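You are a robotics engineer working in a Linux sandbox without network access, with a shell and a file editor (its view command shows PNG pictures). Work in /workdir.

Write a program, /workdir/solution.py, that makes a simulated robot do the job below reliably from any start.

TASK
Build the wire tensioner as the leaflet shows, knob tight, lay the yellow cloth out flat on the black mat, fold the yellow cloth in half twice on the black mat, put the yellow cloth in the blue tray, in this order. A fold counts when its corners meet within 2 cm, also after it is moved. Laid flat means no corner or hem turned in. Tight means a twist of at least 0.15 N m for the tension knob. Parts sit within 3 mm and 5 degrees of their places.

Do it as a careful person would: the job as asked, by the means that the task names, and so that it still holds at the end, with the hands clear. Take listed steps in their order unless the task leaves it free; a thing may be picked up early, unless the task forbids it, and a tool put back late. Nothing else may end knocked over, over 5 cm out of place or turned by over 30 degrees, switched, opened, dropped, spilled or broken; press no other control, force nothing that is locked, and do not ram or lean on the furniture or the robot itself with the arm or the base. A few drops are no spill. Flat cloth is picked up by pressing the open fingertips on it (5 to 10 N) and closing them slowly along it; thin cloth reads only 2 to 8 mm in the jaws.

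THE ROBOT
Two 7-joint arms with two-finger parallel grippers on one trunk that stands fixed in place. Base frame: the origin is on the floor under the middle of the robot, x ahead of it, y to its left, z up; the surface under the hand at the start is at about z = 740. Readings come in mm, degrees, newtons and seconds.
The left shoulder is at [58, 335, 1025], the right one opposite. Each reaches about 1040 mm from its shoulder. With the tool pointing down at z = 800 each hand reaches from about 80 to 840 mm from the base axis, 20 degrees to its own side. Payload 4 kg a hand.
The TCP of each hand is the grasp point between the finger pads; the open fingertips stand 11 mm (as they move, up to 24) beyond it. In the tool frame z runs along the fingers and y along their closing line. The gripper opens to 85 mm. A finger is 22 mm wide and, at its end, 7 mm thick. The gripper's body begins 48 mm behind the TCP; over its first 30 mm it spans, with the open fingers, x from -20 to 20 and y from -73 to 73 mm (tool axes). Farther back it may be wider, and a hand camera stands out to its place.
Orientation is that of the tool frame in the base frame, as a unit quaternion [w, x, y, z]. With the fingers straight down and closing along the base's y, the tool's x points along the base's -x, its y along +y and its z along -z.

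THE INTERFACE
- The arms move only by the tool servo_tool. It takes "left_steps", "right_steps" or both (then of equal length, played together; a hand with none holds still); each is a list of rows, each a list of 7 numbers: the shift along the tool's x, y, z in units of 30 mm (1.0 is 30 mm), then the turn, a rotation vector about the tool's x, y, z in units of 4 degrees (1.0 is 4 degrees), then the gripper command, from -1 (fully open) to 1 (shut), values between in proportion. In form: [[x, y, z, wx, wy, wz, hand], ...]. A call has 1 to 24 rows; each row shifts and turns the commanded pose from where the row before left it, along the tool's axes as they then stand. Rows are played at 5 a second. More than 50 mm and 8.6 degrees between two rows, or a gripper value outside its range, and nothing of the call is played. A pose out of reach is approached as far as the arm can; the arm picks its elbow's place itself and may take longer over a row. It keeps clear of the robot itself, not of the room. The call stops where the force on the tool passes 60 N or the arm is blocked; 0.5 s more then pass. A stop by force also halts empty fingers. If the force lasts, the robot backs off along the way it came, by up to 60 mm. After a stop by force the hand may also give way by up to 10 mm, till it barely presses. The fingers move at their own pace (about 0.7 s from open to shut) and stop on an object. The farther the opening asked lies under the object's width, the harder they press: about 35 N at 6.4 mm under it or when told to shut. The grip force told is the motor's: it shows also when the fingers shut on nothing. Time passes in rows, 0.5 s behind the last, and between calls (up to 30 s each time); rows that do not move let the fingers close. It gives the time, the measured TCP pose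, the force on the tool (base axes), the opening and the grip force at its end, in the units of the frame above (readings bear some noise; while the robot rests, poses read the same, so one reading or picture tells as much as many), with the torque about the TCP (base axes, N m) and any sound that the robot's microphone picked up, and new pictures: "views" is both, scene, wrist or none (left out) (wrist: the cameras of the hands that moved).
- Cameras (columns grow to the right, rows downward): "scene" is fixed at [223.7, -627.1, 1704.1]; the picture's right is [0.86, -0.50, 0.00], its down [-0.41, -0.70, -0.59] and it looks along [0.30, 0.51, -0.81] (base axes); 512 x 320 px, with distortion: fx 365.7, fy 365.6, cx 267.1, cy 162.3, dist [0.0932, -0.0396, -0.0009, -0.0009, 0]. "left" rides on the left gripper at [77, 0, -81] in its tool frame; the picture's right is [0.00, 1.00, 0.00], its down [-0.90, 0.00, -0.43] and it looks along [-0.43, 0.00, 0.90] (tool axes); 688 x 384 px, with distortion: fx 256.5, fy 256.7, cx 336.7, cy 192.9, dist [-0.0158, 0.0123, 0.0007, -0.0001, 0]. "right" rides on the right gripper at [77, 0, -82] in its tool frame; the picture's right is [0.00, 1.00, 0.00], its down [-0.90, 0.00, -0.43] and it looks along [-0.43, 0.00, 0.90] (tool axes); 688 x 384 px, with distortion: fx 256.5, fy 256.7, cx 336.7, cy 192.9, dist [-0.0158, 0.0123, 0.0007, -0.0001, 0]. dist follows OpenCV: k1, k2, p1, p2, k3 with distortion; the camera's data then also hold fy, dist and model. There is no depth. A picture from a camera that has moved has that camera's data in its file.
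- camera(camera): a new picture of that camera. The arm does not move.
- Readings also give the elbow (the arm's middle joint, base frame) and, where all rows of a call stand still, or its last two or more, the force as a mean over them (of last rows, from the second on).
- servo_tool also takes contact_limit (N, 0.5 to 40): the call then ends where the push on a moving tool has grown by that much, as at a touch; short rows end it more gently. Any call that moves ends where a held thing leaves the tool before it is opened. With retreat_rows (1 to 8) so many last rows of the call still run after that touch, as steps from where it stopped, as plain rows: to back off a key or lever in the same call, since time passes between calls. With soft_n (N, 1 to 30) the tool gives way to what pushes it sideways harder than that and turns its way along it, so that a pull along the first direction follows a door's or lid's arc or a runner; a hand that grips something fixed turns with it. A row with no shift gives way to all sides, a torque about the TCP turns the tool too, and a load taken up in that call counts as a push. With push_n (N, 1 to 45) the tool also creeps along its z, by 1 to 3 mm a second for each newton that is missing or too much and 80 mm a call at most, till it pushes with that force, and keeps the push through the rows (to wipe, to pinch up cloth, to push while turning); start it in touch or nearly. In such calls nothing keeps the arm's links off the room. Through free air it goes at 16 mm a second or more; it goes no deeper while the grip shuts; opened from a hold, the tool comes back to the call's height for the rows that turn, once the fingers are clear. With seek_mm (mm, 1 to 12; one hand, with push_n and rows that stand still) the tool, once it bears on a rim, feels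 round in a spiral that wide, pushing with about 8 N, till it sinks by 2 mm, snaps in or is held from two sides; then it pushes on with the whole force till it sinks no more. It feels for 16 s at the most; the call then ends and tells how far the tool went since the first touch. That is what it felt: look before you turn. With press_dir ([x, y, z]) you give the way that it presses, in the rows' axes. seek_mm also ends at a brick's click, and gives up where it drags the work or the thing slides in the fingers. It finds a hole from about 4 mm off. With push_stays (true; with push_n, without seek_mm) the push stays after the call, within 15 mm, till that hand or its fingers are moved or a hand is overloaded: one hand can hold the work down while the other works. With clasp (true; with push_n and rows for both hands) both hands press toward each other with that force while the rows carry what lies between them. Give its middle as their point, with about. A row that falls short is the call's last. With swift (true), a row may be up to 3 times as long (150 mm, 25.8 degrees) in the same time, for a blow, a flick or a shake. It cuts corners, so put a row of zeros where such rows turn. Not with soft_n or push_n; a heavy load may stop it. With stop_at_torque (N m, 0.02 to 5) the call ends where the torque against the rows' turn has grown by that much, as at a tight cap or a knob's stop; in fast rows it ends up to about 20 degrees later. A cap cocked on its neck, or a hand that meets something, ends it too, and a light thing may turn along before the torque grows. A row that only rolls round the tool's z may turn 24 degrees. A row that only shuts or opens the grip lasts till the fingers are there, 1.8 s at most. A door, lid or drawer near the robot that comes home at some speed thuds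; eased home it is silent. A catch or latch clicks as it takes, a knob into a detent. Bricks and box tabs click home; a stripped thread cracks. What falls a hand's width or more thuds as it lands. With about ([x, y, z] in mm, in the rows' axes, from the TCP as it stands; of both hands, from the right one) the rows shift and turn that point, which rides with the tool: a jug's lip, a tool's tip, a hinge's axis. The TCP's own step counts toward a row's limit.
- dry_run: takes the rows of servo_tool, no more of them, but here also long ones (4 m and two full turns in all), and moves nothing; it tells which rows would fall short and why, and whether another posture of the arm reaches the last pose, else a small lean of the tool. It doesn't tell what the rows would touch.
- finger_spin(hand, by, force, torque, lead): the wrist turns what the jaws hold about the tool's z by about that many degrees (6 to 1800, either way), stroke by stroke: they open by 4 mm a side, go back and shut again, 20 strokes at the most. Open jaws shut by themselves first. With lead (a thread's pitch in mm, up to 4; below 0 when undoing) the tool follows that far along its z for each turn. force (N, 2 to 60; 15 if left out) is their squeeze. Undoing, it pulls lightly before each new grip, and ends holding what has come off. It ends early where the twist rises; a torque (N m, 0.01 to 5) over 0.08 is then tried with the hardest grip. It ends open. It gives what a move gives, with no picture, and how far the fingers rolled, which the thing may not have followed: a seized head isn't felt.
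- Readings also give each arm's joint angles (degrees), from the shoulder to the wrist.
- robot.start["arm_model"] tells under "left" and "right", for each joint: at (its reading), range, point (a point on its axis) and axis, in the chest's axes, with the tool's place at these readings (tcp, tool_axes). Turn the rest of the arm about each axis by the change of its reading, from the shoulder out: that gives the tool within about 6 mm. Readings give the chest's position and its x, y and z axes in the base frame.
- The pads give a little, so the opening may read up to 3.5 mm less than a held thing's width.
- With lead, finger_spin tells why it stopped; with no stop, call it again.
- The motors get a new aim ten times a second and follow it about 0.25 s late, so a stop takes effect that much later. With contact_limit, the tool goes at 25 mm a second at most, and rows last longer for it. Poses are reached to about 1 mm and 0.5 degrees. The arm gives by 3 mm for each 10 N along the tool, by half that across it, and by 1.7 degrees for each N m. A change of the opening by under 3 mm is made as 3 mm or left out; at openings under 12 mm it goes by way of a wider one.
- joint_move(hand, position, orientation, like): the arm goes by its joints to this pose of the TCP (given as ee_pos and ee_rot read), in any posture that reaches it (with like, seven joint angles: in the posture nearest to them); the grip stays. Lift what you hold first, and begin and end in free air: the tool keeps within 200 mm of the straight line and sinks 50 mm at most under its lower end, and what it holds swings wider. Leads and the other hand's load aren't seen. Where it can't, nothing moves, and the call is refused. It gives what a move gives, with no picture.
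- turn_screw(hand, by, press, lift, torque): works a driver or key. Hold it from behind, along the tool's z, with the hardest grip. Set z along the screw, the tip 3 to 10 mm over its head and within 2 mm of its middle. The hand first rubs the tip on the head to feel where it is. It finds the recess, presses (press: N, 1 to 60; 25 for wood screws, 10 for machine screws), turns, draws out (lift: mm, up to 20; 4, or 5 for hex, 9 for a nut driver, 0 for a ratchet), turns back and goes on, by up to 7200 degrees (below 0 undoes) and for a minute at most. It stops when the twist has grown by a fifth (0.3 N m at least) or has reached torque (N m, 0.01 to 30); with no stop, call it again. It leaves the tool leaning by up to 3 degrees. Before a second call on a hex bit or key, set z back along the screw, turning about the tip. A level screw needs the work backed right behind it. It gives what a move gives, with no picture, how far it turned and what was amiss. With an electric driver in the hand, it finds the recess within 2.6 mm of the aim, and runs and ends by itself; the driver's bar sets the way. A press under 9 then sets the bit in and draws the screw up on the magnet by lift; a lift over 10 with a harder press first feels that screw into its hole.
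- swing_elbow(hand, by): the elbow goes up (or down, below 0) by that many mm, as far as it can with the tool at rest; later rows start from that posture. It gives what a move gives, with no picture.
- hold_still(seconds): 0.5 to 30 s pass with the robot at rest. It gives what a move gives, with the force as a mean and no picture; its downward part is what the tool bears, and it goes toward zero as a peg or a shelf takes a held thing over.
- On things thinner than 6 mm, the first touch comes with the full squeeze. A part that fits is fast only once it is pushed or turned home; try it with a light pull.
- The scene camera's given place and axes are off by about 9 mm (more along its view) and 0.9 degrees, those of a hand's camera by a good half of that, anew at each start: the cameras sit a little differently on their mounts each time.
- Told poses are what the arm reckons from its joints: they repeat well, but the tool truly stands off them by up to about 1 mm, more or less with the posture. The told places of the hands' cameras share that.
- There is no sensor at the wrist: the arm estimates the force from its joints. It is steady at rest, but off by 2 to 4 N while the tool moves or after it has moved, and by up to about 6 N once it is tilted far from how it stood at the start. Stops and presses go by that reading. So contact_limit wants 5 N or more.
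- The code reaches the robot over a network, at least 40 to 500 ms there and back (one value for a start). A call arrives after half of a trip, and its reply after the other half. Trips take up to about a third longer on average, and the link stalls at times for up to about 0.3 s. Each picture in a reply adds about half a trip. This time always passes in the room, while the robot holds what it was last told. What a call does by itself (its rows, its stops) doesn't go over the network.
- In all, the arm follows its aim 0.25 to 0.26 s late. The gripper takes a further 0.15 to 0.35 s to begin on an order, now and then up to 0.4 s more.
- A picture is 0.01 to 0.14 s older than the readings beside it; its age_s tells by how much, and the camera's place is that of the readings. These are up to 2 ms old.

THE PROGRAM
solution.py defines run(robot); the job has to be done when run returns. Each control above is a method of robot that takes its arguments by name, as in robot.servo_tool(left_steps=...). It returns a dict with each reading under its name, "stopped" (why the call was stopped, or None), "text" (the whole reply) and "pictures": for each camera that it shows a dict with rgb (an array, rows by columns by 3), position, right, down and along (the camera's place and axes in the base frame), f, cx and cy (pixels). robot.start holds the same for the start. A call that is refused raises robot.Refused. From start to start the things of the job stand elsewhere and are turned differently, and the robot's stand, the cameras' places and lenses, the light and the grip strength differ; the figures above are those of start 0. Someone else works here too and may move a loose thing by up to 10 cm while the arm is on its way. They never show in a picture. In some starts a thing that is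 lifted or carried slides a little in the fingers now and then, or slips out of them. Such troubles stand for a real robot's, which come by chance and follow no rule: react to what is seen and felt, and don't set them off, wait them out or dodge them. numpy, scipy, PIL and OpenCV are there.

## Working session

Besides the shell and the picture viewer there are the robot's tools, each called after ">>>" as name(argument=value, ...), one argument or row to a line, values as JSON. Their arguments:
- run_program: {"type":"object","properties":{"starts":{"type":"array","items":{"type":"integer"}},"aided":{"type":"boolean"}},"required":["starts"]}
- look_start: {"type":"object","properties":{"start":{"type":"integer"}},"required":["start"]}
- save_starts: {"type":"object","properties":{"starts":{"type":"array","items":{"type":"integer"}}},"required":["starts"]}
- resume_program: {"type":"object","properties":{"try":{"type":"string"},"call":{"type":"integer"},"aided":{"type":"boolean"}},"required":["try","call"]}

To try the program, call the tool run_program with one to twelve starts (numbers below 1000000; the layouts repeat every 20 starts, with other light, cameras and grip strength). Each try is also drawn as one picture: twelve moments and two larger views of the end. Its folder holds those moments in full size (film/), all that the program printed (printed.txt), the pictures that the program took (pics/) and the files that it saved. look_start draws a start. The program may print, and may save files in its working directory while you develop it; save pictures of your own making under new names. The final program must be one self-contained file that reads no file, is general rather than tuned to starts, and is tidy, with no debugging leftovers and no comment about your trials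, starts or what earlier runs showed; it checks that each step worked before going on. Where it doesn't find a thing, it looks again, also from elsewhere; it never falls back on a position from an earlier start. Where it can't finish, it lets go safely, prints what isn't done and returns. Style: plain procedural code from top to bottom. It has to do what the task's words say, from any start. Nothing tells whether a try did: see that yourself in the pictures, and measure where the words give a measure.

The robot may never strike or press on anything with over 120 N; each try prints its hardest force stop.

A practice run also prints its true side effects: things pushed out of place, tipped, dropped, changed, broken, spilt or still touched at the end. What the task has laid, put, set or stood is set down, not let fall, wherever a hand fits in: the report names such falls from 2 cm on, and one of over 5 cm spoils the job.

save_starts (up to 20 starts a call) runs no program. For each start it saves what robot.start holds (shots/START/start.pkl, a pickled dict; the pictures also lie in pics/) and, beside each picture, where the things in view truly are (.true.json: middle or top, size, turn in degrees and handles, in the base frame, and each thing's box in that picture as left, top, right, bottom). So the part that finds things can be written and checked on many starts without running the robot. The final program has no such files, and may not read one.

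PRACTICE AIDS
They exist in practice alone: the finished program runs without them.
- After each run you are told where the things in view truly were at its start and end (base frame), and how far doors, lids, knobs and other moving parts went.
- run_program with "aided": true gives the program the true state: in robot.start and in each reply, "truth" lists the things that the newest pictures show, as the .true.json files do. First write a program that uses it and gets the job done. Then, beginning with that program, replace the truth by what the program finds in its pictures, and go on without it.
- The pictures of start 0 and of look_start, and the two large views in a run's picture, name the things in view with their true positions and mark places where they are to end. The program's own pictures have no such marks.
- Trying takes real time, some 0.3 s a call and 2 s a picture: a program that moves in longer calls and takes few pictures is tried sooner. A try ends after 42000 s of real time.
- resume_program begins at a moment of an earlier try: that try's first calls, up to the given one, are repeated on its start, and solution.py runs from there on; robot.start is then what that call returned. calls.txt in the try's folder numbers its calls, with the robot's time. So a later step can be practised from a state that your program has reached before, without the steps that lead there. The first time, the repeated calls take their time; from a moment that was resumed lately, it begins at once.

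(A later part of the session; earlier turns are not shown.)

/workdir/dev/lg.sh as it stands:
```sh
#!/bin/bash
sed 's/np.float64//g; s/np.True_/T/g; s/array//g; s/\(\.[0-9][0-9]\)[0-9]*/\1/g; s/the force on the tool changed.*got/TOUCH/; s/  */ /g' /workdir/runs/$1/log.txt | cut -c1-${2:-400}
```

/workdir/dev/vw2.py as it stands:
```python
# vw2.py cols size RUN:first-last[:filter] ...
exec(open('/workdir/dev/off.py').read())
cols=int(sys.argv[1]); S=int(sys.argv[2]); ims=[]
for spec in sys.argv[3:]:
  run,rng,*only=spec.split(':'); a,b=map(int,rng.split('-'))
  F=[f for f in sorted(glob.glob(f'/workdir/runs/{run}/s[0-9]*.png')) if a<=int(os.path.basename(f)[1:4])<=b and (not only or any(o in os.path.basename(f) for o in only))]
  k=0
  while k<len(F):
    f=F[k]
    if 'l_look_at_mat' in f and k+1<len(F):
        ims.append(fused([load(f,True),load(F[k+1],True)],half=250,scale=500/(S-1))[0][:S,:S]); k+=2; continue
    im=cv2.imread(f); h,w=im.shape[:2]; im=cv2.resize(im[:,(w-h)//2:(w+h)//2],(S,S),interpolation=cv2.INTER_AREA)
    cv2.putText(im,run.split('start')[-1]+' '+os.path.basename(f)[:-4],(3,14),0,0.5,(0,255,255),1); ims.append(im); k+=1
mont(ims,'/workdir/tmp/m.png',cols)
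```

```bash
cd /workdir/dev; cat p5_cloth.py p6_handling.py
```

```text
# ---------------------------------------------------------------- seeing the cloth

LONG_SIDE, SHORT_SIDE = 340.0, 300.0


def yellow_in(picture, centre, half, z):
    """Where a top view shows the cloth's colour, where it is valid, and the place of each of its pixels."""
    rgb, valid, origin = top_view(picture, centre, half, z)
    places = origin + np.moveaxis(np.indices(valid.shape), 0, -1)
    red, green, blue = np.moveaxis(blur(rgb, 0.7) + 4, -1, 0)
    wood = world["wood"] + 4
    yellower = green - blue * wood[1] / wood[2]
    yellow = (yellower > 0.08 * green) & (ndimage.maximum_filter(yellower, 5) > 0.2 * green) & (green - blue > 15)
    warm = (red - blue > 0.25 * red) & (red - blue > 15) & (within_rectangle(places, world["mat"]) > 5)
    past_blur = red - blue > 0.35 * ndimage.maximum_filter(red - blue, 5)
    return (yellow | warm) & past_blur & (red > green) & valid, valid, places


def cloth_in(pictures, centre, half, height=1.0):
    """The outline of the cloth, each spot taken from the nearest camera that sees it; None if there is hardly any."""
    yellow, nearest = False, np.inf
    for picture in pictures:
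        seen, valid, places = yellow_in(picture, centre, half, world["mat_z"] + height)
        away = np.where(valid, np.linalg.norm(places - picture["position"][:2], axis=-1), np.inf)
        yellow, nearest = np.where(away < nearest, seen, yellow), np.minimum(away, nearest)
    patch = largest(closed(opened(yellow, 1), 3))
    return outline_of(patch, places[0, 0]) if patch.sum() > 2500 else None


def area_of(outline):
    return cv2.contourArea(np.float32(outline))


def outline_of(patch, origin):
    """Points a millimetre apart round a patch, anticlockwise."""
    points = max(cv2.findContours(np.uint8(patch), cv2.RETR_EXTERNAL, cv2.CHAIN_APPROX_NONE)[0], key=len)[:, 0, ::-1]
    points = ndimage.gaussian_filter1d(points + origin, 1.5, axis=0, mode="wrap")
    if cv2.contourArea(np.float32(points), oriented=True) < 0:
        points = points[::-1]
    points = np.vstack([points, points[:1]])
    run = np.append(0, np.cumsum(np.linalg.norm(np.diff(points, axis=0), axis=1)))
    return np.column_stack([np.interp(np.arange(0, run[-1], 1.0), run, points[:, k]) for k in (0, 1)])


def tips_of(outline):
    """The outline's pointed places, each with how much it looks like a corner of the cloth lying flat (0 to 1)."""
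    ahead, behind = np.roll(outline, -22, 0) - outline, np.roll(outline, 22, 0) - outline
    angles = np.degrees(np.angle((behind @ [1, 1j]) / (ahead @ [1, 1j]))) % 360
    tips = []
    for index in np.flatnonzero((angles < 130) & (angles == ndimage.minimum_filter1d(angles, 45, mode="wrap"))):
        sides, middles, crooked = [], [], 0.0
        for way in (1, -1):
            points = outline.take(index + way * np.arange(5, 45), 0, mode="wrap")
            _, spread, axes = np.linalg.svd(points - points.mean(0), full_matrices=False)
            sides.append(axes[0] * np.sign(axes[0] @ (points[-1] - points[0])))
            middles.append(points.mean(0))
            crooked += spread[1] / np.sqrt(len(points))
        angle = (bearing(sides[1]) - bearing(sides[0])) % 360
        run = np.linalg.lstsq(np.column_stack([sides[0], -sides[1]]), middles[1] - middles[0], rcond=None)[0]
        blunt = np.linalg.norm(outline - middles[0] - run[0] * sides[0], axis=1).min()
        doubt = (max(angle - 95, 0) / 15) ** 2 + (max(80 - angle, 0) / 50) ** 2 + (max(blunt - 2, 0) / 8) ** 2 + (crooked / 3) ** 2
        tips.append({"at": outline[index], "index": index, "angle": angle, "blunt": blunt, "score": 1 / (1 + doubt),
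                     "inward": unit(unit(ahead[index]) + unit(behind[index]))})
    return tips


def stretch_of(outline, first, last):
    """The outline from one tip on to another."""
    return outline.take(first["index"] + np.arange((last["index"] - first["index"]) % len(outline) + 1), 0, mode="wrap")


def inward_of(stretch):
    """The direction from a stretch of outline into the cloth."""
    return heading(bearing(stretch[-1] - stretch[0]) + 90)


def corners_of(outline):
    """The four outermost points of an outline that is taken for a rectangle: near right, far right, far left, near left."""
    angle = wrap(cv2.minAreaRect(np.float32(outline))[2], 90)
    return np.array([outline[np.argmax(outline @ heading(angle - 135 + 90 * k))] for k in range(4)])


def sides_of(outline):
    """The distances between those corners: right, far, left and near side."""
    corners = corners_of(outline)
    return np.linalg.norm(np.roll(corners, -1, 0) - corners, axis=1)


def full_sides(outline):
    """The cloth's own depth and width as it lies."""
    sides = sides_of(outline)
    return np.array((LONG_SIDE, SHORT_SIDE) if sides[0] + sides[2] > sides[1] + sides[3] else (SHORT_SIDE, LONG_SIDE))


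def corners_show(outline, blunt):
    """Whether all four corners are square and no blunter than this."""
    tips = [tip for tip in tips_of(outline) if 65 < tip["angle"] < 112 and tip["blunt"] < blunt]
    return all(any(distance(tip["at"], corner) < 8 for tip in tips) for corner in corners_of(outline))


def deepest_dent(outline):
    """How far the outline draws in from the lines between its corners."""
    frame = np.float32(corners_of(outline))
    return max(cv2.pointPolygonTest(frame, (float(x), float(y)), True) for x, y in outline[::3])


def lies_flat(outline):
    """Whether the outline is that of the whole cloth, with every corner and every hem out."""
    lacking = np.tile(full_sides(outline), 2) - sides_of(outline)
    log("flat?", lacking, corners_show(outline, 6), round(deepest_dent(outline), 1), round(area_of(outline) / LONG_SIDE / SHORT_SIDE, 3), [round(t["blunt"], 1) for t in tips_of(outline)])
    return (corners_show(outline, 6) and lacking.max() < 12 and deepest_dent(outline) < 12
            and area_of(outline) > 0.955 * LONG_SIDE * SHORT_SIDE)


def on_mat(outline):
    return within_rectangle(outline, world["mat"]).min() > -2


def look_at_mat():
    """Look down on the mat with both hands. Returns the cloth's outline, or None."""
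    poses = {}
    for hand in HANDS:
        arm[hand]["grip"] = -1.0
        xy = (min(world["mat"]["middle"][0], 560), world["mat"]["middle"][1] + 10 + 100 * SIDE[hand])
        poses[hand] = viewing_pose(xy, world["table"] + 380, 90 * SIDE[hand], 10)
    cross_over(poses, over_stud(), step=48, within=15)
    return cloth_in([shoot(hand) for hand in HANDS], world["mat"]["middle"], 330)


# ---------------------------------------------------------------- handling the cloth

PINCH_GAP, PINCH_INSET, PINCH_FORCE = 48.0, 12, 9.0


def pinch_from(place, direction, share=1.0, gap=PINCH_GAP):
    """A pinch with one fingertip at this place and the other a gap away; share is how much of the way the first one sweeps."""
    return {"at": place + gap / 2 * unit(direction), "line": bearing(direction), "gap": gap, "share": share}


def pinch_along_hem(stretch, inward):
    """A pinch that gathers the corner at the start of a stretch of outline along its hem."""
    along = unit(stretch[PINCH_INSET + 48] - stretch[PINCH_INSET])
    return pinch_from(stretch[PINCH_INSET] + 9 * unit(inward - along * (inward @ along)), along)


def pinch_across_tip(outline, index, gap=PINCH_GAP):
    """A pinch that takes a point of the outline from both sides."""
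    before, after = outline.take([index - 35, index + 35], 0, mode="wrap")
    across = unit(after - before)
    inward = heading(bearing(across) + 90)
    middle = (before + after) / 2
    middle = middle + max(20 - (middle - outline[index]) @ inward, 0) * inward
    return pinch_from(middle - gap / 2 * across, across, 0.5, gap)


def fit_hand(hand, pinch, turn, goal):
    """The pinch with a yaw at which this hand can make it and then bring it, turned by so much, to the goal; or None."""
    low, tall = foot_obstacles()
    low.append((world["rims"], 8))
    tall.append((world["leaflet"], -35))
    options = []
    for yaw in np.arange(-540, 540, 180) + (pinch["line"] + 90) % 180:
        strain = max(abs(yaw - middle_yaw(hand, pinch["at"])), abs(yaw + turn - middle_yaw(hand, goal)))
        room = room_for_hand(pinch["at"], yaw, pinch["gap"], low, tall)
        if strain < 168 and room > 4 and reaches(hand, tip_pose(hand, pinch["at"], 0, yaw, level=True)):
            options.append((strain + 2 * max(25 - room, 0), yaw))
    return dict(pinch, yaw=min(options)[1]) if options else None


def sweep_jaws(pinches, opening, force):
    """Shut or open the jaws slowly with the fingertips pressed on the cloth, each finger going its share of the way."""
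    steps = {}
    for hand, pinch in pinches.items():
        shares = np.concatenate([np.zeros(3), np.linspace(0, 1, 12), [1]])
        gaps = (pinch["gap"] + 6) * shares if opening else pinch["gap"] * (1 - shares)
        drift = (pinch["share"] - 0.5) * np.sign(heading(pinch["line"]) @ heading(pinch["yaw"] + 90))
        steps[hand + "_steps"] = [[0.0, float(drift * (before - gap) / 30), 0.0, 0.0, 0.0, 0.0, grip_for(gap)]
                                  for before, gap in zip(gaps, gaps[1:])]
        arm[hand]["grip"] = grip_for(gaps[-1])
    if note(bot.servo_tool(**steps, push_n=force))["stopped"]:
        set_jaws({hand: pinch["gap"] * opening for hand, pinch in pinches.items()}, 5)


def gripping(hands):
    return all(0.6 < arm[hand]["gap"] < 30 for hand in hands)


def hover(pinches, height):
    for hand, pinch in pinches.items():
        arm[hand]["grip"] = grip_for(pinch["gap"])
    poses = {hand: tip_pose(hand, pinch["at"], height, pinch["yaw"], level=True) for hand, pinch in pinches.items()}
    return cross_over(poses, over_stud(), step=48)


def pinch_up(pinches):
    """Press the open fingertips on the cloth and shut them along it. Returns whether every hand has hold of it."""
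    if not hover(pinches, 28):
        log("hover missed", [(arm[h]["pose"], pinches[h]) for h in pinches])
        return False
    follow({hand: [tip_pose(hand, pinch["at"], 1, pinch["yaw"], level=True)] for hand, pinch in pinches.items()}, 5, contact_limit=8)
    sweep_jaws(pinches, False, PINCH_FORCE)
    log("pinched", [(h, arm[h]["gap"], arm[h]["pose"].round()) for h in pinches])
    return gripping(pinches)


def carry(stations, step):
    """Take the held cloth through these stations, each a pose for every hand. Returns whether they all still hold it."""
    hands = list(stations[0])
    for _ in range(4):
        if not follow({hand: [poses[hand] for poses in stations] for hand in hands}, step) or not gripping(hands):
            break
        stations = stations[np.argmin([miss(hands[0], poses[hands[0]]) for poses in stations]):]
    if max(miss(h, stations[-1][h]) for h in hands) > 12: log("short", [(stations[-1][h].round(), arm[h]["pose"].round()) for h in hands], DBG["reply"]["text"].split("time_s")[0][:200])
    return gripping(hands)


def let_go():
    """Set down on the mat whatever the hands still hold, and open them."""
    holders = [hand for hand in HANDS if gripping([hand])]
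    if len(holders) == 1 and arm[holders[0]]["pose"][2] > world["mat_z"] + 50:
        hand = holders[0]
        other = HANDS[hand == "left"]
        park(other)
        drape(hand, arm[hand]["pose"][3], arm[hand]["pose"][2] - world["mat_z"])
    elif holders:
        follow({hand: [tip_pose(hand, arm[hand]["pose"], 8, arm[hand]["pose"][3])] for hand in holders}, 20, contact_limit=8)
    set_jaws({hand: 60 for hand in HANDS})


# ---------------------------------------------------------------- laying the cloth out flat

def drape_line(hand):
    """Where this hand ends when it drapes the cloth across the mat, and the direction in which it goes."""
    middle = world["mat"]["middle"]
    return np.array([min(middle[0] + 150, 700), middle[1] + 10 + 130 * SIDE[hand]]), heading(38 * SIDE[hand])


def drape(hand, yaw, length):
    """Let the cloth hang from one hand and trail it out over the mat, so that its lowest corner ends up showing."""
    end, way = drape_line(hand)
    run = min(length + 110, 500)
    here = arm[hand]["pose"]
    lifted = [tip_pose(hand, here, 150, here[3]), tip_pose(hand, (here[:2] + end - run * way) / 2, length, (here[3] + yaw) / 2)]
    lifted = [pose for pose in lifted if pose[2] > here[2]]
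    stations = [(run, length), (run - 45, length - 25), (45, 45), (0, 6)]
    carry([{hand: pose} for pose in lifted + [tip_pose(hand, end - back * way, height, yaw) for back, height in stations]], 35)
    world["last held"] = [end]
    set_jaws({hand: 50})


def heap_in(picture, centre, half):
    """The middle of the heap of cloth in this picture, or None."""
    outline = cloth_in([picture], centre, half, 25)
    if outline is None or area_of(outline) < 6000:
        return None
    inside = np.zeros((2 * half + 1, 2 * half + 1), np.uint8)
    cv2.fillPoly(inside, [np.int32(outline - centre + half)[:, ::-1]], 1)
    depth = ndimage.distance_transform_edt(np.pad(inside, 1))[1:-1, 1:-1]
    return centre - half + np.array(np.unravel_index(depth.argmax(), depth.shape))


def note_rims(picture):
    """Add the pale or blue things that stand beside the mat to those that the fingers keep off."""
    rgb, valid, origin = top_view(picture, world["mat"]["middle"] + (120, 220), 320, world["table"] + 35, 3.0)
    points = origin + 3.0 * np.argwhere(valid & (rgb[..., 2] > 0.75 * rgb[..., 0] + 10))
    on_table = on_level(picture, project(picture, with_z(points, world["table"] + 35)), world["table"])
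    world["rims"] = np.vstack([world["rims"], points[within_rectangle(on_table, world["mat"]) < -8]])


def find_heap():
    """Look over the table for the cloth. Returns the hand on its side, and its middle."""
    for hand, y in (("left", 340), ("left", 120), ("left", 540), ("right", -150), ("right", -400)):
        xy = np.array([min(world["mat"]["middle"][0], 540), world["mat"]["middle"][1] + y])
        arm[hand]["grip"] = -1.0
        park(HANDS[hand == "left"])
        travel(hand, viewing_pose(xy, world["table"] + 440, 90 * SIDE[hand], 10), over_stud(), step=48, within=15)
        picture = shoot(hand)
        note_rims(picture)
        heap = heap_in(picture, xy + (80, 0), 400)
        if heap is not None:
            return hand, heap
    raise Trouble("the yellow cloth was not found")


def fetch_cloth():
    """Take the cloth from where it lies in a heap and drape it over the mat."""
    for attempt in range(6):
        hand, heap = find_heap()
        for _ in range(3):
            yaw = bearing(heap - SHOULDER[hand][:2]) + 180 * SIDE[hand]
            arm[hand]["grip"] = grip_for(54)
            travel(hand, tip_pose(hand, heap, 150, yaw, level=True), over_stud())
            before, heap = heap, heap_in(shoot(hand), heap, 220)
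            if heap is None or distance(heap, before) < 25:
                break
        if heap is None:
            continue
        go(hand, tip_pose(hand, heap, 70, yaw, level=True))
        lower(hand, tip_pose(hand, heap, 0 if attempt else 18, yaw, level=True), 5, 7)
        set_jaws({hand: 0}, 6)
        log("heap", heap, arm[hand]["gap"], arm[hand]["pose"])
        if gripping([hand]) and carry([{hand: tip_pose(hand, heap, height, yaw)} for height in (100, 330)], 30):
            drape(hand, 120 * SIDE[hand], 360)
            return
        let_go()
    raise Trouble("the yellow cloth could not be picked up")


def cloth_middle(depth, width):
    """Where the middle of a cloth this deep and wide should lie: on the mat, within reach and away from the tensioner."""
    mat = world["mat"]
    play = np.maximum((mat["sides"] - (depth, width)) / 2 - 14, 0)
    return np.clip((520, max(mat["middle"][1] + 15, 30)), mat["middle"] - play, mat["middle"] + play)


def plan_spread(pinches, inward, depth, ridges=False):
    """Share two pinches out between the hands, so that the cloth, which lies inward of them, can be laid along x; or None.

    With ridges, the pinches gather the cloth along the direction in which it is laid."""
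    for first, second in sorted((pinches, pinches[::-1]), key=lambda pair: -pair[0]["at"][1]):
        turn = wrap(90 - bearing(first["at"] - second["at"]))
        middle = cloth_middle(depth, LONG_SIDE + SHORT_SIDE - depth) if depth >= SHORT_SIDE else cloth_middle(360, 400)
        way = -np.sign(heading(bearing(inward) + turn)[0])
        fitted = {hand: fit_hand(hand, pinch, turn, middle + (way * depth / 2, 130 * SIDE[hand]))
                  for hand, pinch in zip(HANDS, (first, second))}
        if abs(turn) < 115 and all(fitted.values()):
            return {"pinches": fitted, "turn": turn, "way": way, "middle": middle, "depth": depth, "ridges": ridges}
    return None


def pair_poses(middle, half, turn, height, yaws, level=False, lean=(0.0, 0.0)):
    """Poses for both hands, half this far to either side of a middle; unturned, the left one lies toward +y."""
    return {hand: tip_pose(hand, middle + half * heading(turn + 90 * SIDE[hand]), height, yaws[hand] + turn, level, lean) for hand in HANDS}


def held_pair():
    """The middle between both hands' fingertips, half their distance, how far the pair is turned, and their yaws if it were not."""
    left, right = [(arm[hand]["pose"][:3] + tip_reach(0) * axes_of(arm[hand]["pose"])[:, 2])[:2] for hand in HANDS]
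    turn = wrap(bearing(left - right) - 90)
    return (left + right) / 2, distance(left, right) / 2, turn, {hand: arm[hand]["pose"][3] - turn for hand in HANDS}


def lift_pair(goal, goal_turn, height):
    """Raise the cloth between both hands and bring it, hanging free, over the goal. Returns whether they still hold it."""
    middle, half, turn, yaws = held_pair()
    via = (middle + world["mat"]["middle"]) / 2 if distance(middle, goal) > 150 else middle
    count = int(abs(goal_turn - turn) // 25) + 1
    stations = [pair_poses((middle + via) / 2, half - 1, turn, 0.45 * height, yaws), pair_poses(via, half - 1, turn, height, yaws)]
    for share in np.arange(1, count + 1) / count:
        stations.append(pair_poses(via + share * (goal - via), half - 1, turn + share * (goal_turn - turn), height, yaws))
    return carry(stations, 35)


def spread(job):
    """Lift the cloth by two pinches, touch it down on a shallow slope and trail it out over the mat."""
    depth, forward = job["depth"], np.array([job["way"], 0.0])
    hanging = depth - (PINCH_GAP + 7 if job["ridges"] else 9)
    end = job["middle"] + (hanging - depth / 2) * forward
    limit = 185 if job["way"] > 0 else world["mat"]["middle"][0] + 222
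    run_up = np.clip(job["way"] * (job["middle"][0] - limit) - depth / 2, 40, 110)
    if pinch_up(job["pinches"]):
        _, half, _, yaws = held_pair()
        if job["ridges"]:
            yaws = {hand: yaw + wrap(90 - yaw, 180) for hand, yaw in yaws.items()}

        def poses(stations):
            return [pair_poses(end - back * forward, half - 1, 0, height, yaws, height < 50, lean_toward(forward, lean))
                    for back, height, lean in stations]

        trailing = poses([(hanging + 0.1 * run_up, hanging - 14, 0), (55, 45, 0), (0, 28, 0)])
        landing = poses([(0, 24, 25), (4, 7, 25), (7, 5, 12), (7, 4, 0)] if job["ridges"] else [(-4, 3, 0)])
        if (lift_pair(end - (hanging + run_up) * forward, 0, hanging + (16 if job["ridges"] else 28))
                and carry(trailing, 25) and carry(landing, 8)):
            sweep_jaws(job["pinches"], True, 3)
            world["last held"] = [end + (depth - hanging) * forward + (0, SIDE[hand] * half) for hand in HANDS]
            return
    let_go()


def pull_hem(outline, far):
    """Press the shut fingers on both corners of the far or the near hem and draw the slack out of the cloth."""
    corners = corners_of(outline)
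    ends = corners[[2, 1]] if far else corners[[3, 0]]
    across = unit(ends[0] - ends[1])
    outward = heading(bearing(across) + (-90 if far else 90))
    lacking = np.maximum(np.tile(full_sides(outline), 2) - sides_of(outline) - 4, 0)
    pull = min(lacking[::2].max() + 10, 45) * outward
    widen = min(lacking[1 if far else 3] / 2 + 2, 15) * across
    spots = {hand: end - 11 * outward - 14 * SIDE[hand] * across for hand, end in zip(HANDS, ends)}
    pinches = {hand: fit_hand(hand, {"at": spot, "line": bearing(outward), "gap": 0}, 0, spot + pull) for hand, spot in spots.items()}
    if not all(pinches.values()) or not hover(pinches, 28):
        return
    follow({hand: [tip_pose(hand, spots[hand], 1, pinches[hand]["yaw"], level=True)] for hand in HANDS}, 5, contact_limit=8)
    paths = {hand: [arm[hand]["pose"]] * 3 + [arm[hand]["pose"] + np.pad(pull + SIDE[hand] * widen, (0, 4))] for hand in HANDS}
    follow(paths, 4, push_n=6)


def just_held(tip):
    return any(distance(tip["at"], place) < 75 for place in world["last held"])


def hem_spread(outline, tips):
    """The spread by the stretch of outline that looks most like a whole hem, or None."""
    jobs = []
    wide_open = area_of(outline) > 0.7 * LONG_SIDE * SHORT_SIDE
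    for first in tips:
        for last in tips:
            stretch = stretch_of(outline, first, last)
            chord = distance(first["at"], last["at"])
            if not (215 < chord < LONG_SIDE + 15 and len(stretch) < 1.25 * chord):
                continue
            inward = inward_of(stretch)
            length = min((LONG_SIDE, SHORT_SIDE), key=lambda side: abs(side - len(stretch) + 3))
            bulge = -((stretch - stretch[0]) @ inward).min()
            score = 1 / (1 + ((length - len(stretch)) / 35) ** 2 + (bulge / 25) ** 2)
            ridges = wide_open and all(65 < tip["angle"] < 115 and tip["blunt"] < 10 for tip in (first, last))
            pinches = []
            for tip, way in ((first, 1), (last, -1)):
                score *= np.sqrt(tip["score"]) * (0.65 if just_held(tip) else 1.0)
                hem, side = (outline.take(tip["index"] + sense * np.arange(70), 0, mode="wrap") for sense in (way, -way))
                if ridges:
                    pinches.append(pinch_along_hem(side, hem[-1] - hem[0]))
                elif distance(hem[60], side[60]) < 62:
                    pinches.append(pinch_across_tip(outline, tip["index"]))
                else:
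                    pinches.append(pinch_along_hem(hem, inward))
            job = plan_spread(pinches, inward, LONG_SIDE + SHORT_SIDE - length, ridges)
            if job:
                jobs.append(dict(job, score=score * (1 - abs(job["turn"]) / 1000)))
    return max(jobs, key=lambda job: job["score"], default=None)


def diagonal_spread(outline):
    """The spread by the two ends of the cloth if it lies stretched out from corner to corner, or None."""
    apart = np.linalg.norm(outline[::3, None] - outline[None, ::3], axis=-1)
    ends = 3 * np.array(np.unravel_index(apart.argmax(), apart.shape))
    if apart.max() < 365:
        return None
    across = heading(bearing(outline[ends[0]] - outline[ends[1]]) + 90)
    pinches = [pinch_across_tip(outline, end) for end in ends]
    return plan_spread(pinches, across * -np.sign(across[0]), 240) or plan_spread(pinches, across * np.sign(across[0]), 240)


def drape_by_tip(outline, tips, skip):
    """Drape the cloth from one of its tips, the most corner-like but for so many. Returns whether a hand could get at one."""
    tips = [tip for tip in tips if not just_held(tip)] or tips
    tips = sorted(tips, key=lambda tip: -tip["score"])
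    for tip in tips[skip % len(tips):] + tips if tips else []:
        for hand in HANDS:
            end, way = drape_line(hand)
            turn = wrap(bearing(-way) - bearing(tip["inward"]))
            pinch = fit_hand(hand, pinch_across_tip(outline, tip["index"]), turn, end)
            if pinch:
                park(HANDS[hand == "left"])
                if pinch_up({hand: pinch}):
                    drape(hand, pinch["yaw"] + turn, 440)
                else:
                    let_go()
                return True
    return False


def lay_flat():
    """Work the cloth open on the mat till it lies flat. Returns its outline.

    Draped from a corner it shows the opposite one; spread by both it is a triangle; spread by a hem it opens."""
    best_share, stalls, drapes, triangle, pulls = 0.0, 0, 0, False, []
    for _ in range(ROUNDS):
        outline = look_at_mat()
        tlog("VIEW")
        if outline is None or np.mean(within_rectangle(outline, world["mat"]) > -25) < 0.6:
            fetch_cloth()
            continue
        share = area_of(outline) / LONG_SIDE / SHORT_SIDE
        if share > 0.8: log("true", *flatness())
        if share > 0.8 and lies_flat(outline) and on_mat(outline):
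            return outline
        if share > 0.8 and pulls and corners_show(outline, 9):
            log("pull", pulls)
            pull_hem(outline, pulls.pop())
            continue
        stalls = 0 if share > best_share + 0.02 else stalls + 1
        best_share = max(best_share, share)
        tips = tips_of(outline)
        hem = hem_spread(outline, tips)
        diagonal = None if triangle or share > 0.6 else diagonal_spread(outline)
        least = 0.03 if triangle or share > 0.6 else 0.6 if diagonal else 0.4
        job = hem if hem and hem["score"] > least else diagonal
        log("choice", round(share, 2), stalls, hem and round(hem["score"], 2), bool(diagonal), job and (job is hem, round(job["turn"]), job["way"], job["depth"], job["ridges"]))
        if job and stalls < (8 if share > 0.8 else 3):
            spread(job)
            triangle, pulls = job is diagonal, [job["way"] > 0]
            continue
        if not drape_by_tip(outline, tips, drapes // 3):
            fetch_cloth()
        best_share, stalls, drapes, triangle, pulls = 0.0, 0, drapes + 1, False, []
    raise Trouble("the cloth does not lie flat")
```

```bash
cd /workdir/dev; cat p7_fold.py cl.py dbg.py c17.py
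```

```text
# ---------------------------------------------------------------- folding the cloth

EDGE_DEPTH, FACE_DEPTH = 22.0, 28.0


def finger_pose(xy, height, gap, yaw, lean, toward):
    """The pose with the inner edge of the fingertip that lies toward this side this high over a place."""
    pose = pose_at(xy, world["mat_z"] + height, yaw, lean)
    axes = axes_of(pose)
    pose[:3] -= tip_reach(gap) * axes[:, 2] + gap / 2 * axes[:, 1] * np.sign(axes[:2, 1] @ toward)
    return pose


def work_jaws(hand, pose_for, gaps):
    """Take the jaws through these openings, the hand at the pose that goes with each."""
    track = [arm[hand]["pose"], *map(pose_for, gaps)]
    arm[hand]["grip"] = grip_for(gaps[-1])
    note(bot.servo_tool(**{hand + "_steps": [row_between(a, b, grip_for(gap)) for a, b, gap in zip(track, track[1:], gaps)]}))


def take_folded_edge(hand, edge, inward, yaw):
    """Set one fingertip on the cloth and sweep its folded edge up against it with the other. Returns whether it is held."""
    spot, lean, gap = edge + EDGE_DEPTH * inward, lean_toward(inward, 4), 44
    arm[hand]["grip"] = grip_for(gap)
    if not travel(hand, finger_pose(spot, 40, gap, yaw, lean, inward), over_stud(), step=48):
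        return False
    lower(hand, finger_pose(spot, 2, gap, yaw, lean, inward), 5, 8)
    sweep_jaws({hand: {"gap": gap, "share": 1.0, "line": bearing(inward), "yaw": yaw}}, False, 7)
    return gripping([hand])


def slide_off(way):
    """Open both tilted jaws, the lower fingers staying where they are, and draw them back from the cloth."""
    steps = {}
    for hand in HANDS:
        upward = float(np.sign(axes_of(arm[hand]["pose"])[:2, 1] @ -way))
        rows = [(upward * 4, 0, 10), (upward * 4, 0, 18), (upward * 4, 0, 26)] + [(0, 0, 26)] * 2 + [(0, -8, 26)] * 8
        steps[hand + "_steps"] = [[0.0, y / 30, z / 30, 0.0, 0.0, 0.0, grip_for(gap)] for y, z, gap in rows]
        arm[hand]["grip"] = grip_for(26)
    note(bot.servo_tool(**steps))


def first_fold(outline):
    """Pinch up the middles of the left and right hems and trail the doubled cloth down, its crease toward the robot."""
    corners, (depth, width) = corners_of(outline), full_sides(outline)
    middles = {"left": corners[2:].mean(0), "right": corners[:2].mean(0)}
    across = unit(middles["left"] - middles["right"])
    along = heading(bearing(across) - 90)
    pinches = {hand: dict(pinch_from(middle - 10 * SIDE[hand] * across - PINCH_GAP / 2 * along, along, 0.5),
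                          yaw=270 * SIDE[hand] + bearing(along)) for hand, middle in middles.items()}
    if not pinch_up(pinches):
        return False
    _, half, _, yaws = held_pair()
    way, hanging, mat = heading(180), depth / 2 - 17, world["mat"]
    end = np.array([max(400, mat["middle"][0] - 160), mat["middle"][1] + min((mat["sides"][1] - width) / 2 - 45, 20)])
    stations = [pair_poses(end - back * way, half - 1, 0, height, yaws, height < 50, lean_toward(way, -tilt))
                for back, height, tilt in ((hanging + 30, hanging - 12, 12), (65, 45, 25), (30, 16, 25), (0, 5, 25))]
    if not (lift_pair(end - (hanging + 110) * way, 0, hanging + 18) and carry(stations, 22)):
        return False
    slide_off(way)
    return True


def end_view(middle, outward):
    return viewing_pose(middle + 110 * outward, world["table"] + 270, bearing(outward), 45)


def look_at_end(hand, middle, outward):
    """Look from outside at the end of the doubled cloth on this hand's side. Returns its far and near corners, or None."""
    arm[hand]["grip"] = -1.0
    travel(hand, end_view(middle, outward), over_stud(), step=48, within=15)
    outline = cloth_in([shoot(hand)], middle, 150)
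    if outline is None:
        return None
    far = heading(bearing(outward) - 90 * SIDE[hand])
    return [outline[np.argmax(outline @ (outward + side * far))] for side in (1, -1)]


def raise_left_end(corners, along):
    """Raise the crease's left end with the right hand and take the hem that follows it by its faces with the left one.

    The left hand takes it this far from its free corner. Returns whether it holds it alone."""
    free, creased = corners[2:]
    width, far = distance(free, creased), unit(free - creased)
    inward = heading(bearing(far) - 90)
    yaw = bearing(far) - 270
    top, height = creased + 0.33 * width * far + 10 * inward, 0.65 * width
    raised = tip_pose("right", top + 12 * inward, height, yaw, lean=lean_toward(far, 25) + lean_toward(inward, -20))
    park("left")
    if not (take_folded_edge("right", creased + 12 * inward, far, yaw) and carry([{"right": raised}], 12)):
        return False
    seen = look_at_end("left", free - 30 * far - 20 * inward, -inward)
    tlog("raised")
    if seen is None or distance(seen[0], free) > 70:
        return False
    corner = with_z(seen[0], world["mat_z"] + 3)
    hem = unit(with_z(top, world["mat_z"] + height) - corner)
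    fingers = unit([*inward, -0.47])
    sag = unit(np.cross(fingers, hem))
    log("hem", corner, top, sag)
    axes = np.column_stack([np.cross(sag, fingers), sag, fingers])

    def pose_for(gap, depth=FACE_DEPTH):
        return pose_from(corner + along * hem + 10 * sag + (depth - tip_reach(gap)) * fingers, axes, 45)

    arm["left"]["grip"] = grip_for(78)
    if not (go("left", pose_for(78, -65), pose_for(78, -30)) and go("left", pose_for(78), step=8)):
        return False
    shoot("left", "under")
    work_jaws("left", pose_for, [68, 58, 48, 38, 28, 18, 8, 0, 0, 0])
    shoot("left", "shut")
    if not gripping(HANDS):
        return False
    set_jaws({"right": 30})
    go("right", at_height("right", arm["right"]["pose"][2] + 60))
    return True


def second_fold(outline):
    """Turn the left half of the doubled cloth over onto the right half, hem on hem."""
    corners = corners_of(outline)
    along, radius = 0.45 * distance(*corners[2:]), distance(*corners[1:3]) / 2 - FACE_DEPTH - 7
    if not raise_left_end(corners, along):
        return False
    creased, free = corners[:2]
    far = unit(free - creased)
    way, middle = heading(bearing(far) - 90), (free + creased) / 2
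    travel("right", end_view(middle, way), over_stud(), step=48, within=15)
    goal = free - along * far - 65 * way
    if not carry([{"left": tip_pose("left", goal - back * radius * way, height * radius, bearing(far), lean=lean_toward(way, lean))}
                  for back, height, lean in ((1.55, 0.55, 45), (0.85, 0.9, 15), (0.38, 0.73, 0))], 15):
        return False
    seen = look_at_end("right", middle - 20 * way, way)
    tlog("over"); log("end", seen)
    if seen is None or abs(distance(*seen) - distance(free, creased)) > 20:
        return False
    far = unit(seen[0] - seen[1])
    way, yaw = heading(bearing(far) - 90), bearing(far)
    goal, lean = seen[0] - (along - 4) * far - (FACE_DEPTH + 13) * way, lean_toward(way, -12)
    if not carry([{"left": tip_pose("left", goal - back * way, height, yaw, lean=lean)} for back, height in ((15, 40), (0, 11))], 10):
        return False
    both("end"); tlog("end")
    work_jaws("left", lambda gap: finger_pose(goal, 15, gap, yaw, lean, -way), [10, 20, 30, 40, 40])
    go("left", *(finger_pose(goal + on * way, height, 40, yaw, lean, -way) for on, height in ((20, 27), (25, 70))), step=10)
    return True


def is_folded(outline, sides, play):
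    """Whether the outline is a rectangle of this depth and width on the mat, so that no layer stands out from the others."""
    if outline is None:
        return False
    excess = sides_of(outline) - np.tile(sides, 2)
    log("folded?", excess, round(area_of(outline) / np.prod(sides), 3), round(deepest_dent(outline), 1), corners_show(outline, 9))
    return np.all(np.abs(excess) < np.tile(play, 2)) and abs(area_of(outline) / np.prod(sides) - 1) < 0.12


# ---------------------------------------------------------------- putting the cloth in the tray

TRAY_SIDES, TRAY_RIM, TRAY_FLOOR = np.array([220.0, 240.0]), 25.0, 4.0


def tray_in(picture, centre, half):
    """The blue tray's rim in this picture, or None."""
    rgb, valid, origin = top_view(picture, centre, half, world["table"] + TRAY_RIM, 2.0)
    red, green, blue = np.moveaxis(np.log(blur(rgb, 0.8) + 4), -1, 0)
    labels, count = ndimage.label(closed(opened(valid & (blue - red > 0.55) & (blue - green > 0.25), 1), 3))
    for label in range(1, count + 1):
        tray = rectangle_of(labels == label, origin, 2.0)
        if np.abs(np.sort(tray["sides"]) - TRAY_SIDES).max() < 25:
            return tray
    return None


def find_tray():
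    """Look over the table for the blue tray, and then at it from straight above. Returns it and that picture."""
    arm["left"]["grip"] = -1.0
    for spot in ((-60, 380), (60, 480), (-140, 500), (60, 280), (0, 600)):
        xy = world["mat"]["middle"] + spot
        for _ in range(3):
            travel("left", viewing_pose(xy, world["table"] + 400, 90, 20), over_stud(), step=48, within=15)
            picture = shoot("left")
            tray = tray_in(picture, xy, 360)
            log("tray", tray)
            if tray is None:
                break
            if distance(tray["middle"], xy) < 50:
                return tray, picture
            xy = tray["middle"]
    raise Trouble("the blue tray was not found")


def put_in_tray(outline):
    """Take the packet by its second crease and draw it, nearly lying, over the tray's rim and onto its floor."""
    park("right")
    tray, _ = find_tray()
    corners = corners_of(outline)
    crease = corners[2:].mean(0)
    inward = heading(bearing(corners[2] - corners[3]) - 90)
    way = heading(90 + tray["yaw"])
    if not take_folded_edge("left", crease, inward, bearing(-inward) + 90):
        return False
    start, entry = crease + EDGE_DEPTH * inward, tray["middle"] - 190 * way
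    end = tray["middle"] + min(distance(*corners[1:3]) / 2 - EDGE_DEPTH, 56) * way
    toward = unit(entry + 60 * way - start)
    stations = [(start - 15 * inward, 25, -inward, 20), (start + 0.3 * (entry - start), 48, toward, 30), (entry + 40 * way, 48, way, 30),
                (end - 40 * way, 48, way, 30), (end - 10 * way, 28, way, 20), (end, 12, way, 4)]
    if not carry([{"left": tip_pose("left", xy, height, bearing(ahead) + 90, lean=lean_toward(ahead, -tilt))}
                  for xy, height, ahead, tilt in stations], 15):
        return False
    work_jaws("left", lambda gap: finger_pose(end, 14, gap, bearing(way) + 90, lean_toward(way, -4), -way), [10, 20, 30, 36, 36])
    go("left", at_height("left", world["mat_z"] + 90), step=10)
    return True
def variant(robot):
    return int(abs(robot.start["left_ee_pos"][0] * 10 + robot.start["right_ee_pos"][1] * 10))
def tlog(tag):
    c = tcloth()
    if c: log(tag, c[0].round().astype(int).tolist(), c[1], c[2], [round(arm[h]["gap"], 1) for h in HANDS])
def peek(tag, cam="scene"):
    r = bot.camera(camera=cam); truth_of(r); DBG["n"] += 1
    cv2.imwrite("s%03d_%s_%s.png" % (DBG["n"], cam[0], tag), r["pictures"][cam]["rgb"][..., ::-1]); tlog(tag)
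def apart():
    c = tcloth()[0]; d = lambda i, j: round(float(np.linalg.norm(c[i] - c[j])))
    return {"03": d(0, 3), "12": d(1, 2), "01": d(0, 1), "max": max(d(i, j) for i in range(4) for j in range(i))}
ROUNDS, FOLD_INSET, FORCE, CARRY = 14, 12, True, 0
def tsee(tag, cam="right"):
    truth_of(bot.camera(camera=cam)); tlog(tag)
def flatness():
    c, share, top = tcloth(); s = np.linalg.norm(np.roll(c, -1, 0) - c, axis=1)
    return "open %.2f top %.0f short" % (share, top - 742), (np.array([300, 340, 300, 340]) - s).round().astype(int).tolist()
def both(tag):
    for hand in HANDS: shoot(hand, tag)


# ---------------------------------------------------------------- dev only
import pickle, time
np.set_printoptions(precision=1, suppress=True, linewidth=200)
DBG = {"n": 0, "truth": {}, "t0": time.time(), "time": 0}
_note = note
def note(reply):
    DBG["time"] = reply.get("time_s", DBG["time"]); DBG["reply"] = reply
    odd = [k + ":" + str(v) for k, v in reply.items() if "sound" in k or "hear" in k]
    if reply.get("stopped") and "torque grew" not in reply["stopped"] and "force on the tool changed" not in reply["stopped"]: odd.append(reply["stopped"])
    if odd: log("!!", *odd)
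    return _note(reply)
def truth_of(reply):
    t = reply.get("truth") or []
    if isinstance(t, dict): t = t["things"]
    T = {}
    for x in t: T.setdefault(x["name"], []).append(x)
    DBG["truth"].update(T)
    return T
_shoot = shoot
class _Tap:
    def __init__(s, r): s.r = r; s.Refused = r.Refused; s.start = r.start
    def __getattr__(s, k): return getattr(s.r, k)
    def camera(s, camera):
        DBG["cam"] = s.r.camera(camera=camera); return DBG["cam"]
def begin(robot):
    global bot
    bot = _Tap(robot); note(robot.start)
    if "left" in robot.start.get("pictures", {}) and "right" in robot.start["pictures"]: note_cameras(robot.start)
def shoot(hand, tag=""):
    picture = _shoot(hand); reply = DBG["cam"]
    import inspect
    DBG["n"] += 1
    name = "s%03d_%s_%s" % (DBG["n"], hand[0], tag or inspect.stack()[1].function)
    T = truth_of(reply)
    meta = {k: v for k, v in picture.items() if k != "rgb"}
    pickle.dump({"pic": meta, "truth": T, "arm": arm, "world": world, "time": DBG["time"]}, open(name + ".pkl", "wb"))
    cv2.imwrite(name + ".png", picture["rgb"][..., ::-1])
    return picture
def log(*a):
    with open("log.txt", "a") as f: print("[%.0f|%.0f|s%d]" % (DBG["time"], time.time() - DBG["t0"], DBG["n"]), *a, file=f)
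def tcloth():
    c = DBG["truth"].get("yellow cloth", [None])[0]
    return c and (np.array(c["own_corners"]), c["lies_open"], c["top_z"])
def rel():
    c = tcloth()[0]; order = np.argsort(c[:, 2]); return (c[order] - c[order[0]]).round().astype(int).tolist()
def cloth_job():
    outline = lay_flat(); log("FLAT")
    depth, width = full_sides(outline)
    if not first_fold(outline): return log("FAIL fold1")
    outline = look_at_mat(); tlog("FOLD1"); ok = is_folded(outline, (depth / 2, width), (9, 16)); log("CHECK1", ok)
    if area_of(outline) > 0.62 * depth * width: return
    if not second_fold(outline): return log("FAIL fold2")
    outline = look_at_mat(); tlog("FOLD2"); ok = is_folded(outline, (depth / 2, width / 2 - 7), (14, 12)); log("CHECK2", ok, apart()["max"], rel())
    if not put_in_tray(outline): return log("FAIL tray")
    find_tray(); tlog("TRAY"); log("END", apart()["max"], rel())
def run(robot):
    global ROUNDS
    ROUNDS = 16
    begin(robot); survey(); search_table(False); park("right")
    try:
        fetch_cloth(); cloth_job()
    except Trouble as e: log("TROUBLE", e)
    let_go(); park("left")
```

>>> resume_program(
  try="040_start27",
  call=118,
  aided=true,
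)

```text
start 27: the program ran to its end; ended at 367 s after 43 calls; force stops 0; side effects: none; picture: runs/041_start27/film.png
truly, at the start (base frame, mm): tensioner foot middle [486.0, -234.0, 791.0], turned 132.0 degrees; pressure disc middle [556.0, -361.0, 744.0], turned -122.0 degrees; felt pad middle [447.0, -463.0, 745.0], turned -173.0 degrees; felt pad middle [431.0, -367.0, 745.0], turned 151.0 degrees; pressure disc middle [716.0, -202.0, 744.0], turned 176.0 degrees; buffer sleeve middle [775.0, -232.0, 751.0], turned 165.0 degrees; thrust collar middle [585.0, -473.0, 744.0], turned -74.0 degrees; tension knob middle [659.0, -416.0, 748.0], turned 99.0 degrees; yellow cloth middle [771.0, 382.0, 760.0], its own corners [[839.0, 426.0, 781.0], [742.0, 486.0, 745.0], [679.0, 346.0, 776.0], [781.0, 289.0, 745.0]], 24% lying open; black mat top [595.0, 50.0, 742.0], turned -90.0 degrees; tray top [502.0, 408.0, 744.0], turned -91.0 degrees; blue tray middle [502.0, 408.0, 752.0], turned -91.0 degrees
truly, at the end (base frame, mm): tensioner foot middle [486.0, -234.0, 791.0], turned 132.0 degrees; pressure disc middle [556.0, -361.0, 744.0], turned -122.0 degrees; felt pad middle [447.0, -463.0, 745.0], turned -173.0 degrees; felt pad middle [431.0, -367.0, 745.0], turned 151.0 degrees; buffer sleeve middle [775.0, -232.0, 751.0], turned 165.0 degrees; thrust collar middle [585.0, -473.0, 744.0], turned -74.0 degrees; tension knob middle [659.0, -416.0, 748.0], turned 99.0 degrees; yellow cloth middle [594.0, 46.0, 745.0], its own corners [[740.0, -134.0, 750.0], [459.0, -104.0, 743.0], [446.0, 204.0, 746.0], [722.0, 189.0, 757.0]], 91% lying open; black mat top [595.0, 50.0, 742.0], turned -90.0 degrees; tray top [502.0, 408.0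, 744.0], turned -91.0 degrees; white tub middle [770.0, 383.0, 760.0], turned -115.0 degrees; blue tray middle [502.0, 408.0, 752.0], turned -91.0 degrees
```

```bash
cd /workdir/dev; ./lg.sh 041_start27 | cut -c1-220; python3 vw2.py 4 380 041_start27:1-20
```

```text
[290|672|s2] VIEW [[720, -108, 747], [421, -91, 743], [411, 220, 744], [690, 213, 753]] 0.93 764.0 [85.1, 85.1]
[296|675|s3] close [[720, -108, 747], [421, -91, 743], [411, 220, 744], [690, 213, 753]] 0.93 764.0 [85.1, 85.1]
[309|699|s5] pinched [('left', 3.7, ([469., 211., 768., 92., 0., 0.])), ('right', 4.4, ([480., -79., 767., -88., -0., -0.]))]
[312|714|s7] hang [[592, -123, 802], [554, -108, 1025], [543, 207, 1030], [557, 189, 817]] 0.12 1060.0 [2.2, 2.2]
[317|730|s7] None
[319|739|s7] shaken (40, 1, 0) [[596, -127, 802], [553, -108, 1025], [542, 207, 1030], [568, 190, 817]] 0.13 1060.0 [2.2, 2.2]
[319|740|s7] shaken [[597, -126, 802], [553, -108, 1025], [542, 207, 1030], [564, 190, 817]] 0.13 1060.0 [2.2, 2.2]
[326|769|s7] None
[328|778|s7] shaken (70, 1, 0) [[593, -127, 802], [553, -107, 1025], [542, 207, 1031], [565, 190, 817]] 0.13 1060.0 [2.2, 2.2]
[328|779|s7] shaken [[590, -127, 801], [553, -107, 1025], [542, 207, 1031], [564, 190, 817]] 0.12 1060.0 [2.2, 2.2]
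[335|807|s7] None
[337|817|s7] shaken (60, 2, 0) [[592, -127, 802], [554, -108, 1025], [542, 207, 1031], [565, 190, 817]] 0.13 1060.0 [2.2, 2.2]
[337|818|s7] shaken [[589, -127, 801], [554, -108, 1025], [542, 207, 1031], [564, 190, 817]] 0.12 1060.0 [2.2, 2.2]
[342|834|s7] None
[344|844|s7] shaken (50, 1, 1) [[592, -127, 802], [554, -107, 1025], [542, 207, 1031], [567, 189, 817]] 0.13 1060.0 [2.2, 2.2]
[344|846|s7] shaken [[592, -127, 802], [554, -107, 1025], [542, 207, 1031], [567, 189, 817]] 0.13 1060.0 [2.2, 2.2]
[361|913|s9] VIEW [[740, -134, 750], [459, -104, 743], [446, 204, 746], [722, 189, 757]] 0.91 763.0 [85.1, 85.1]
[367|917|s10] close [[740, -134, 750], [459, -104, 743], [446, 204, 746], [722, 189, 757]] 0.91 763.0 [85.1, 85.1]
```

View /workdir/tmp/m.png

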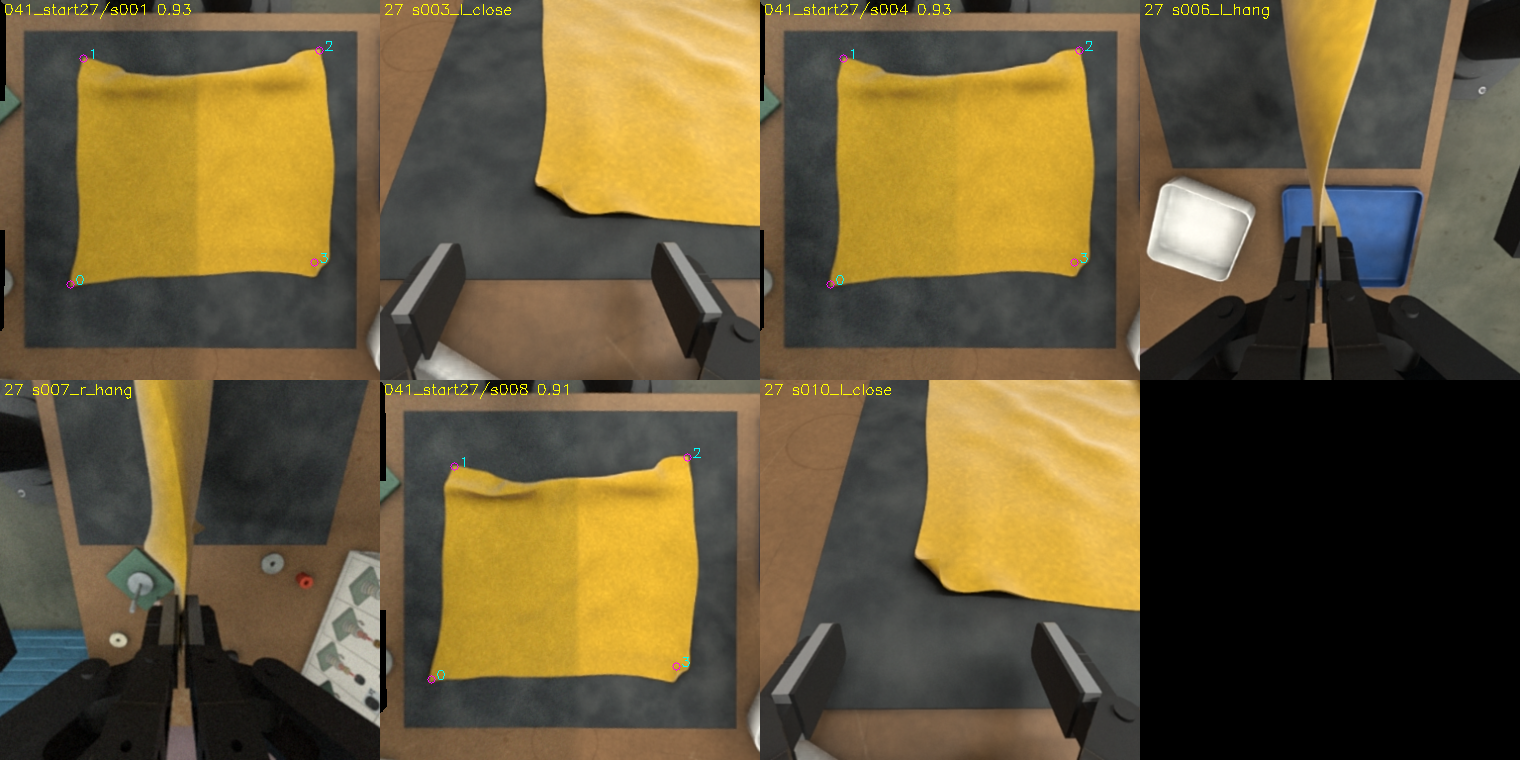

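```bash
cd /workdir/dev; ls ../runs/041_start27 | head -40; python3 - <<'E'
import cv2,numpy as np,glob
d='/workdir/runs/041_start27/'
fs=sorted(glob.glob(d+'**/*close.png',recursive=True))
print(fs)
out=[]
for f in fs:
    im=cv2.imread(f); c=im[140:250,270:420]; out.append(cv2.resize(c,None,fx=5,fy=5,interpolation=cv2.INTER_CUBIC))
cv2.imwrite('/workdir/tmp/m.png',np.hstack(out))
E
```

```text
calls.txt
film
film.png
log.txt
pics
printed.txt
s001_l_look_at_mat.pkl
s001_l_look_at_mat.png
s002_r_look_at_mat.pkl
s002_r_look_at_mat.png
s003_l_close.pkl
s003_l_close.png
s004_l_look_at_mat.pkl
s004_l_look_at_mat.png
s005_r_look_at_mat.pkl
s005_r_look_at_mat.png
s006_l_hang.pkl
s006_l_hang.png
s007_r_hang.pkl
s007_r_hang.png
s008_l_look_at_mat.pkl
s008_l_look_at_mat.png
s009_r_look_at_mat.pkl
s009_r_look_at_mat.png
s010_l_close.pkl
s010_l_close.png
solution.py
['/workdir/runs/041_start27/s003_l_close.png', '/workdir/runs/041_start27/s010_l_close.png']
```

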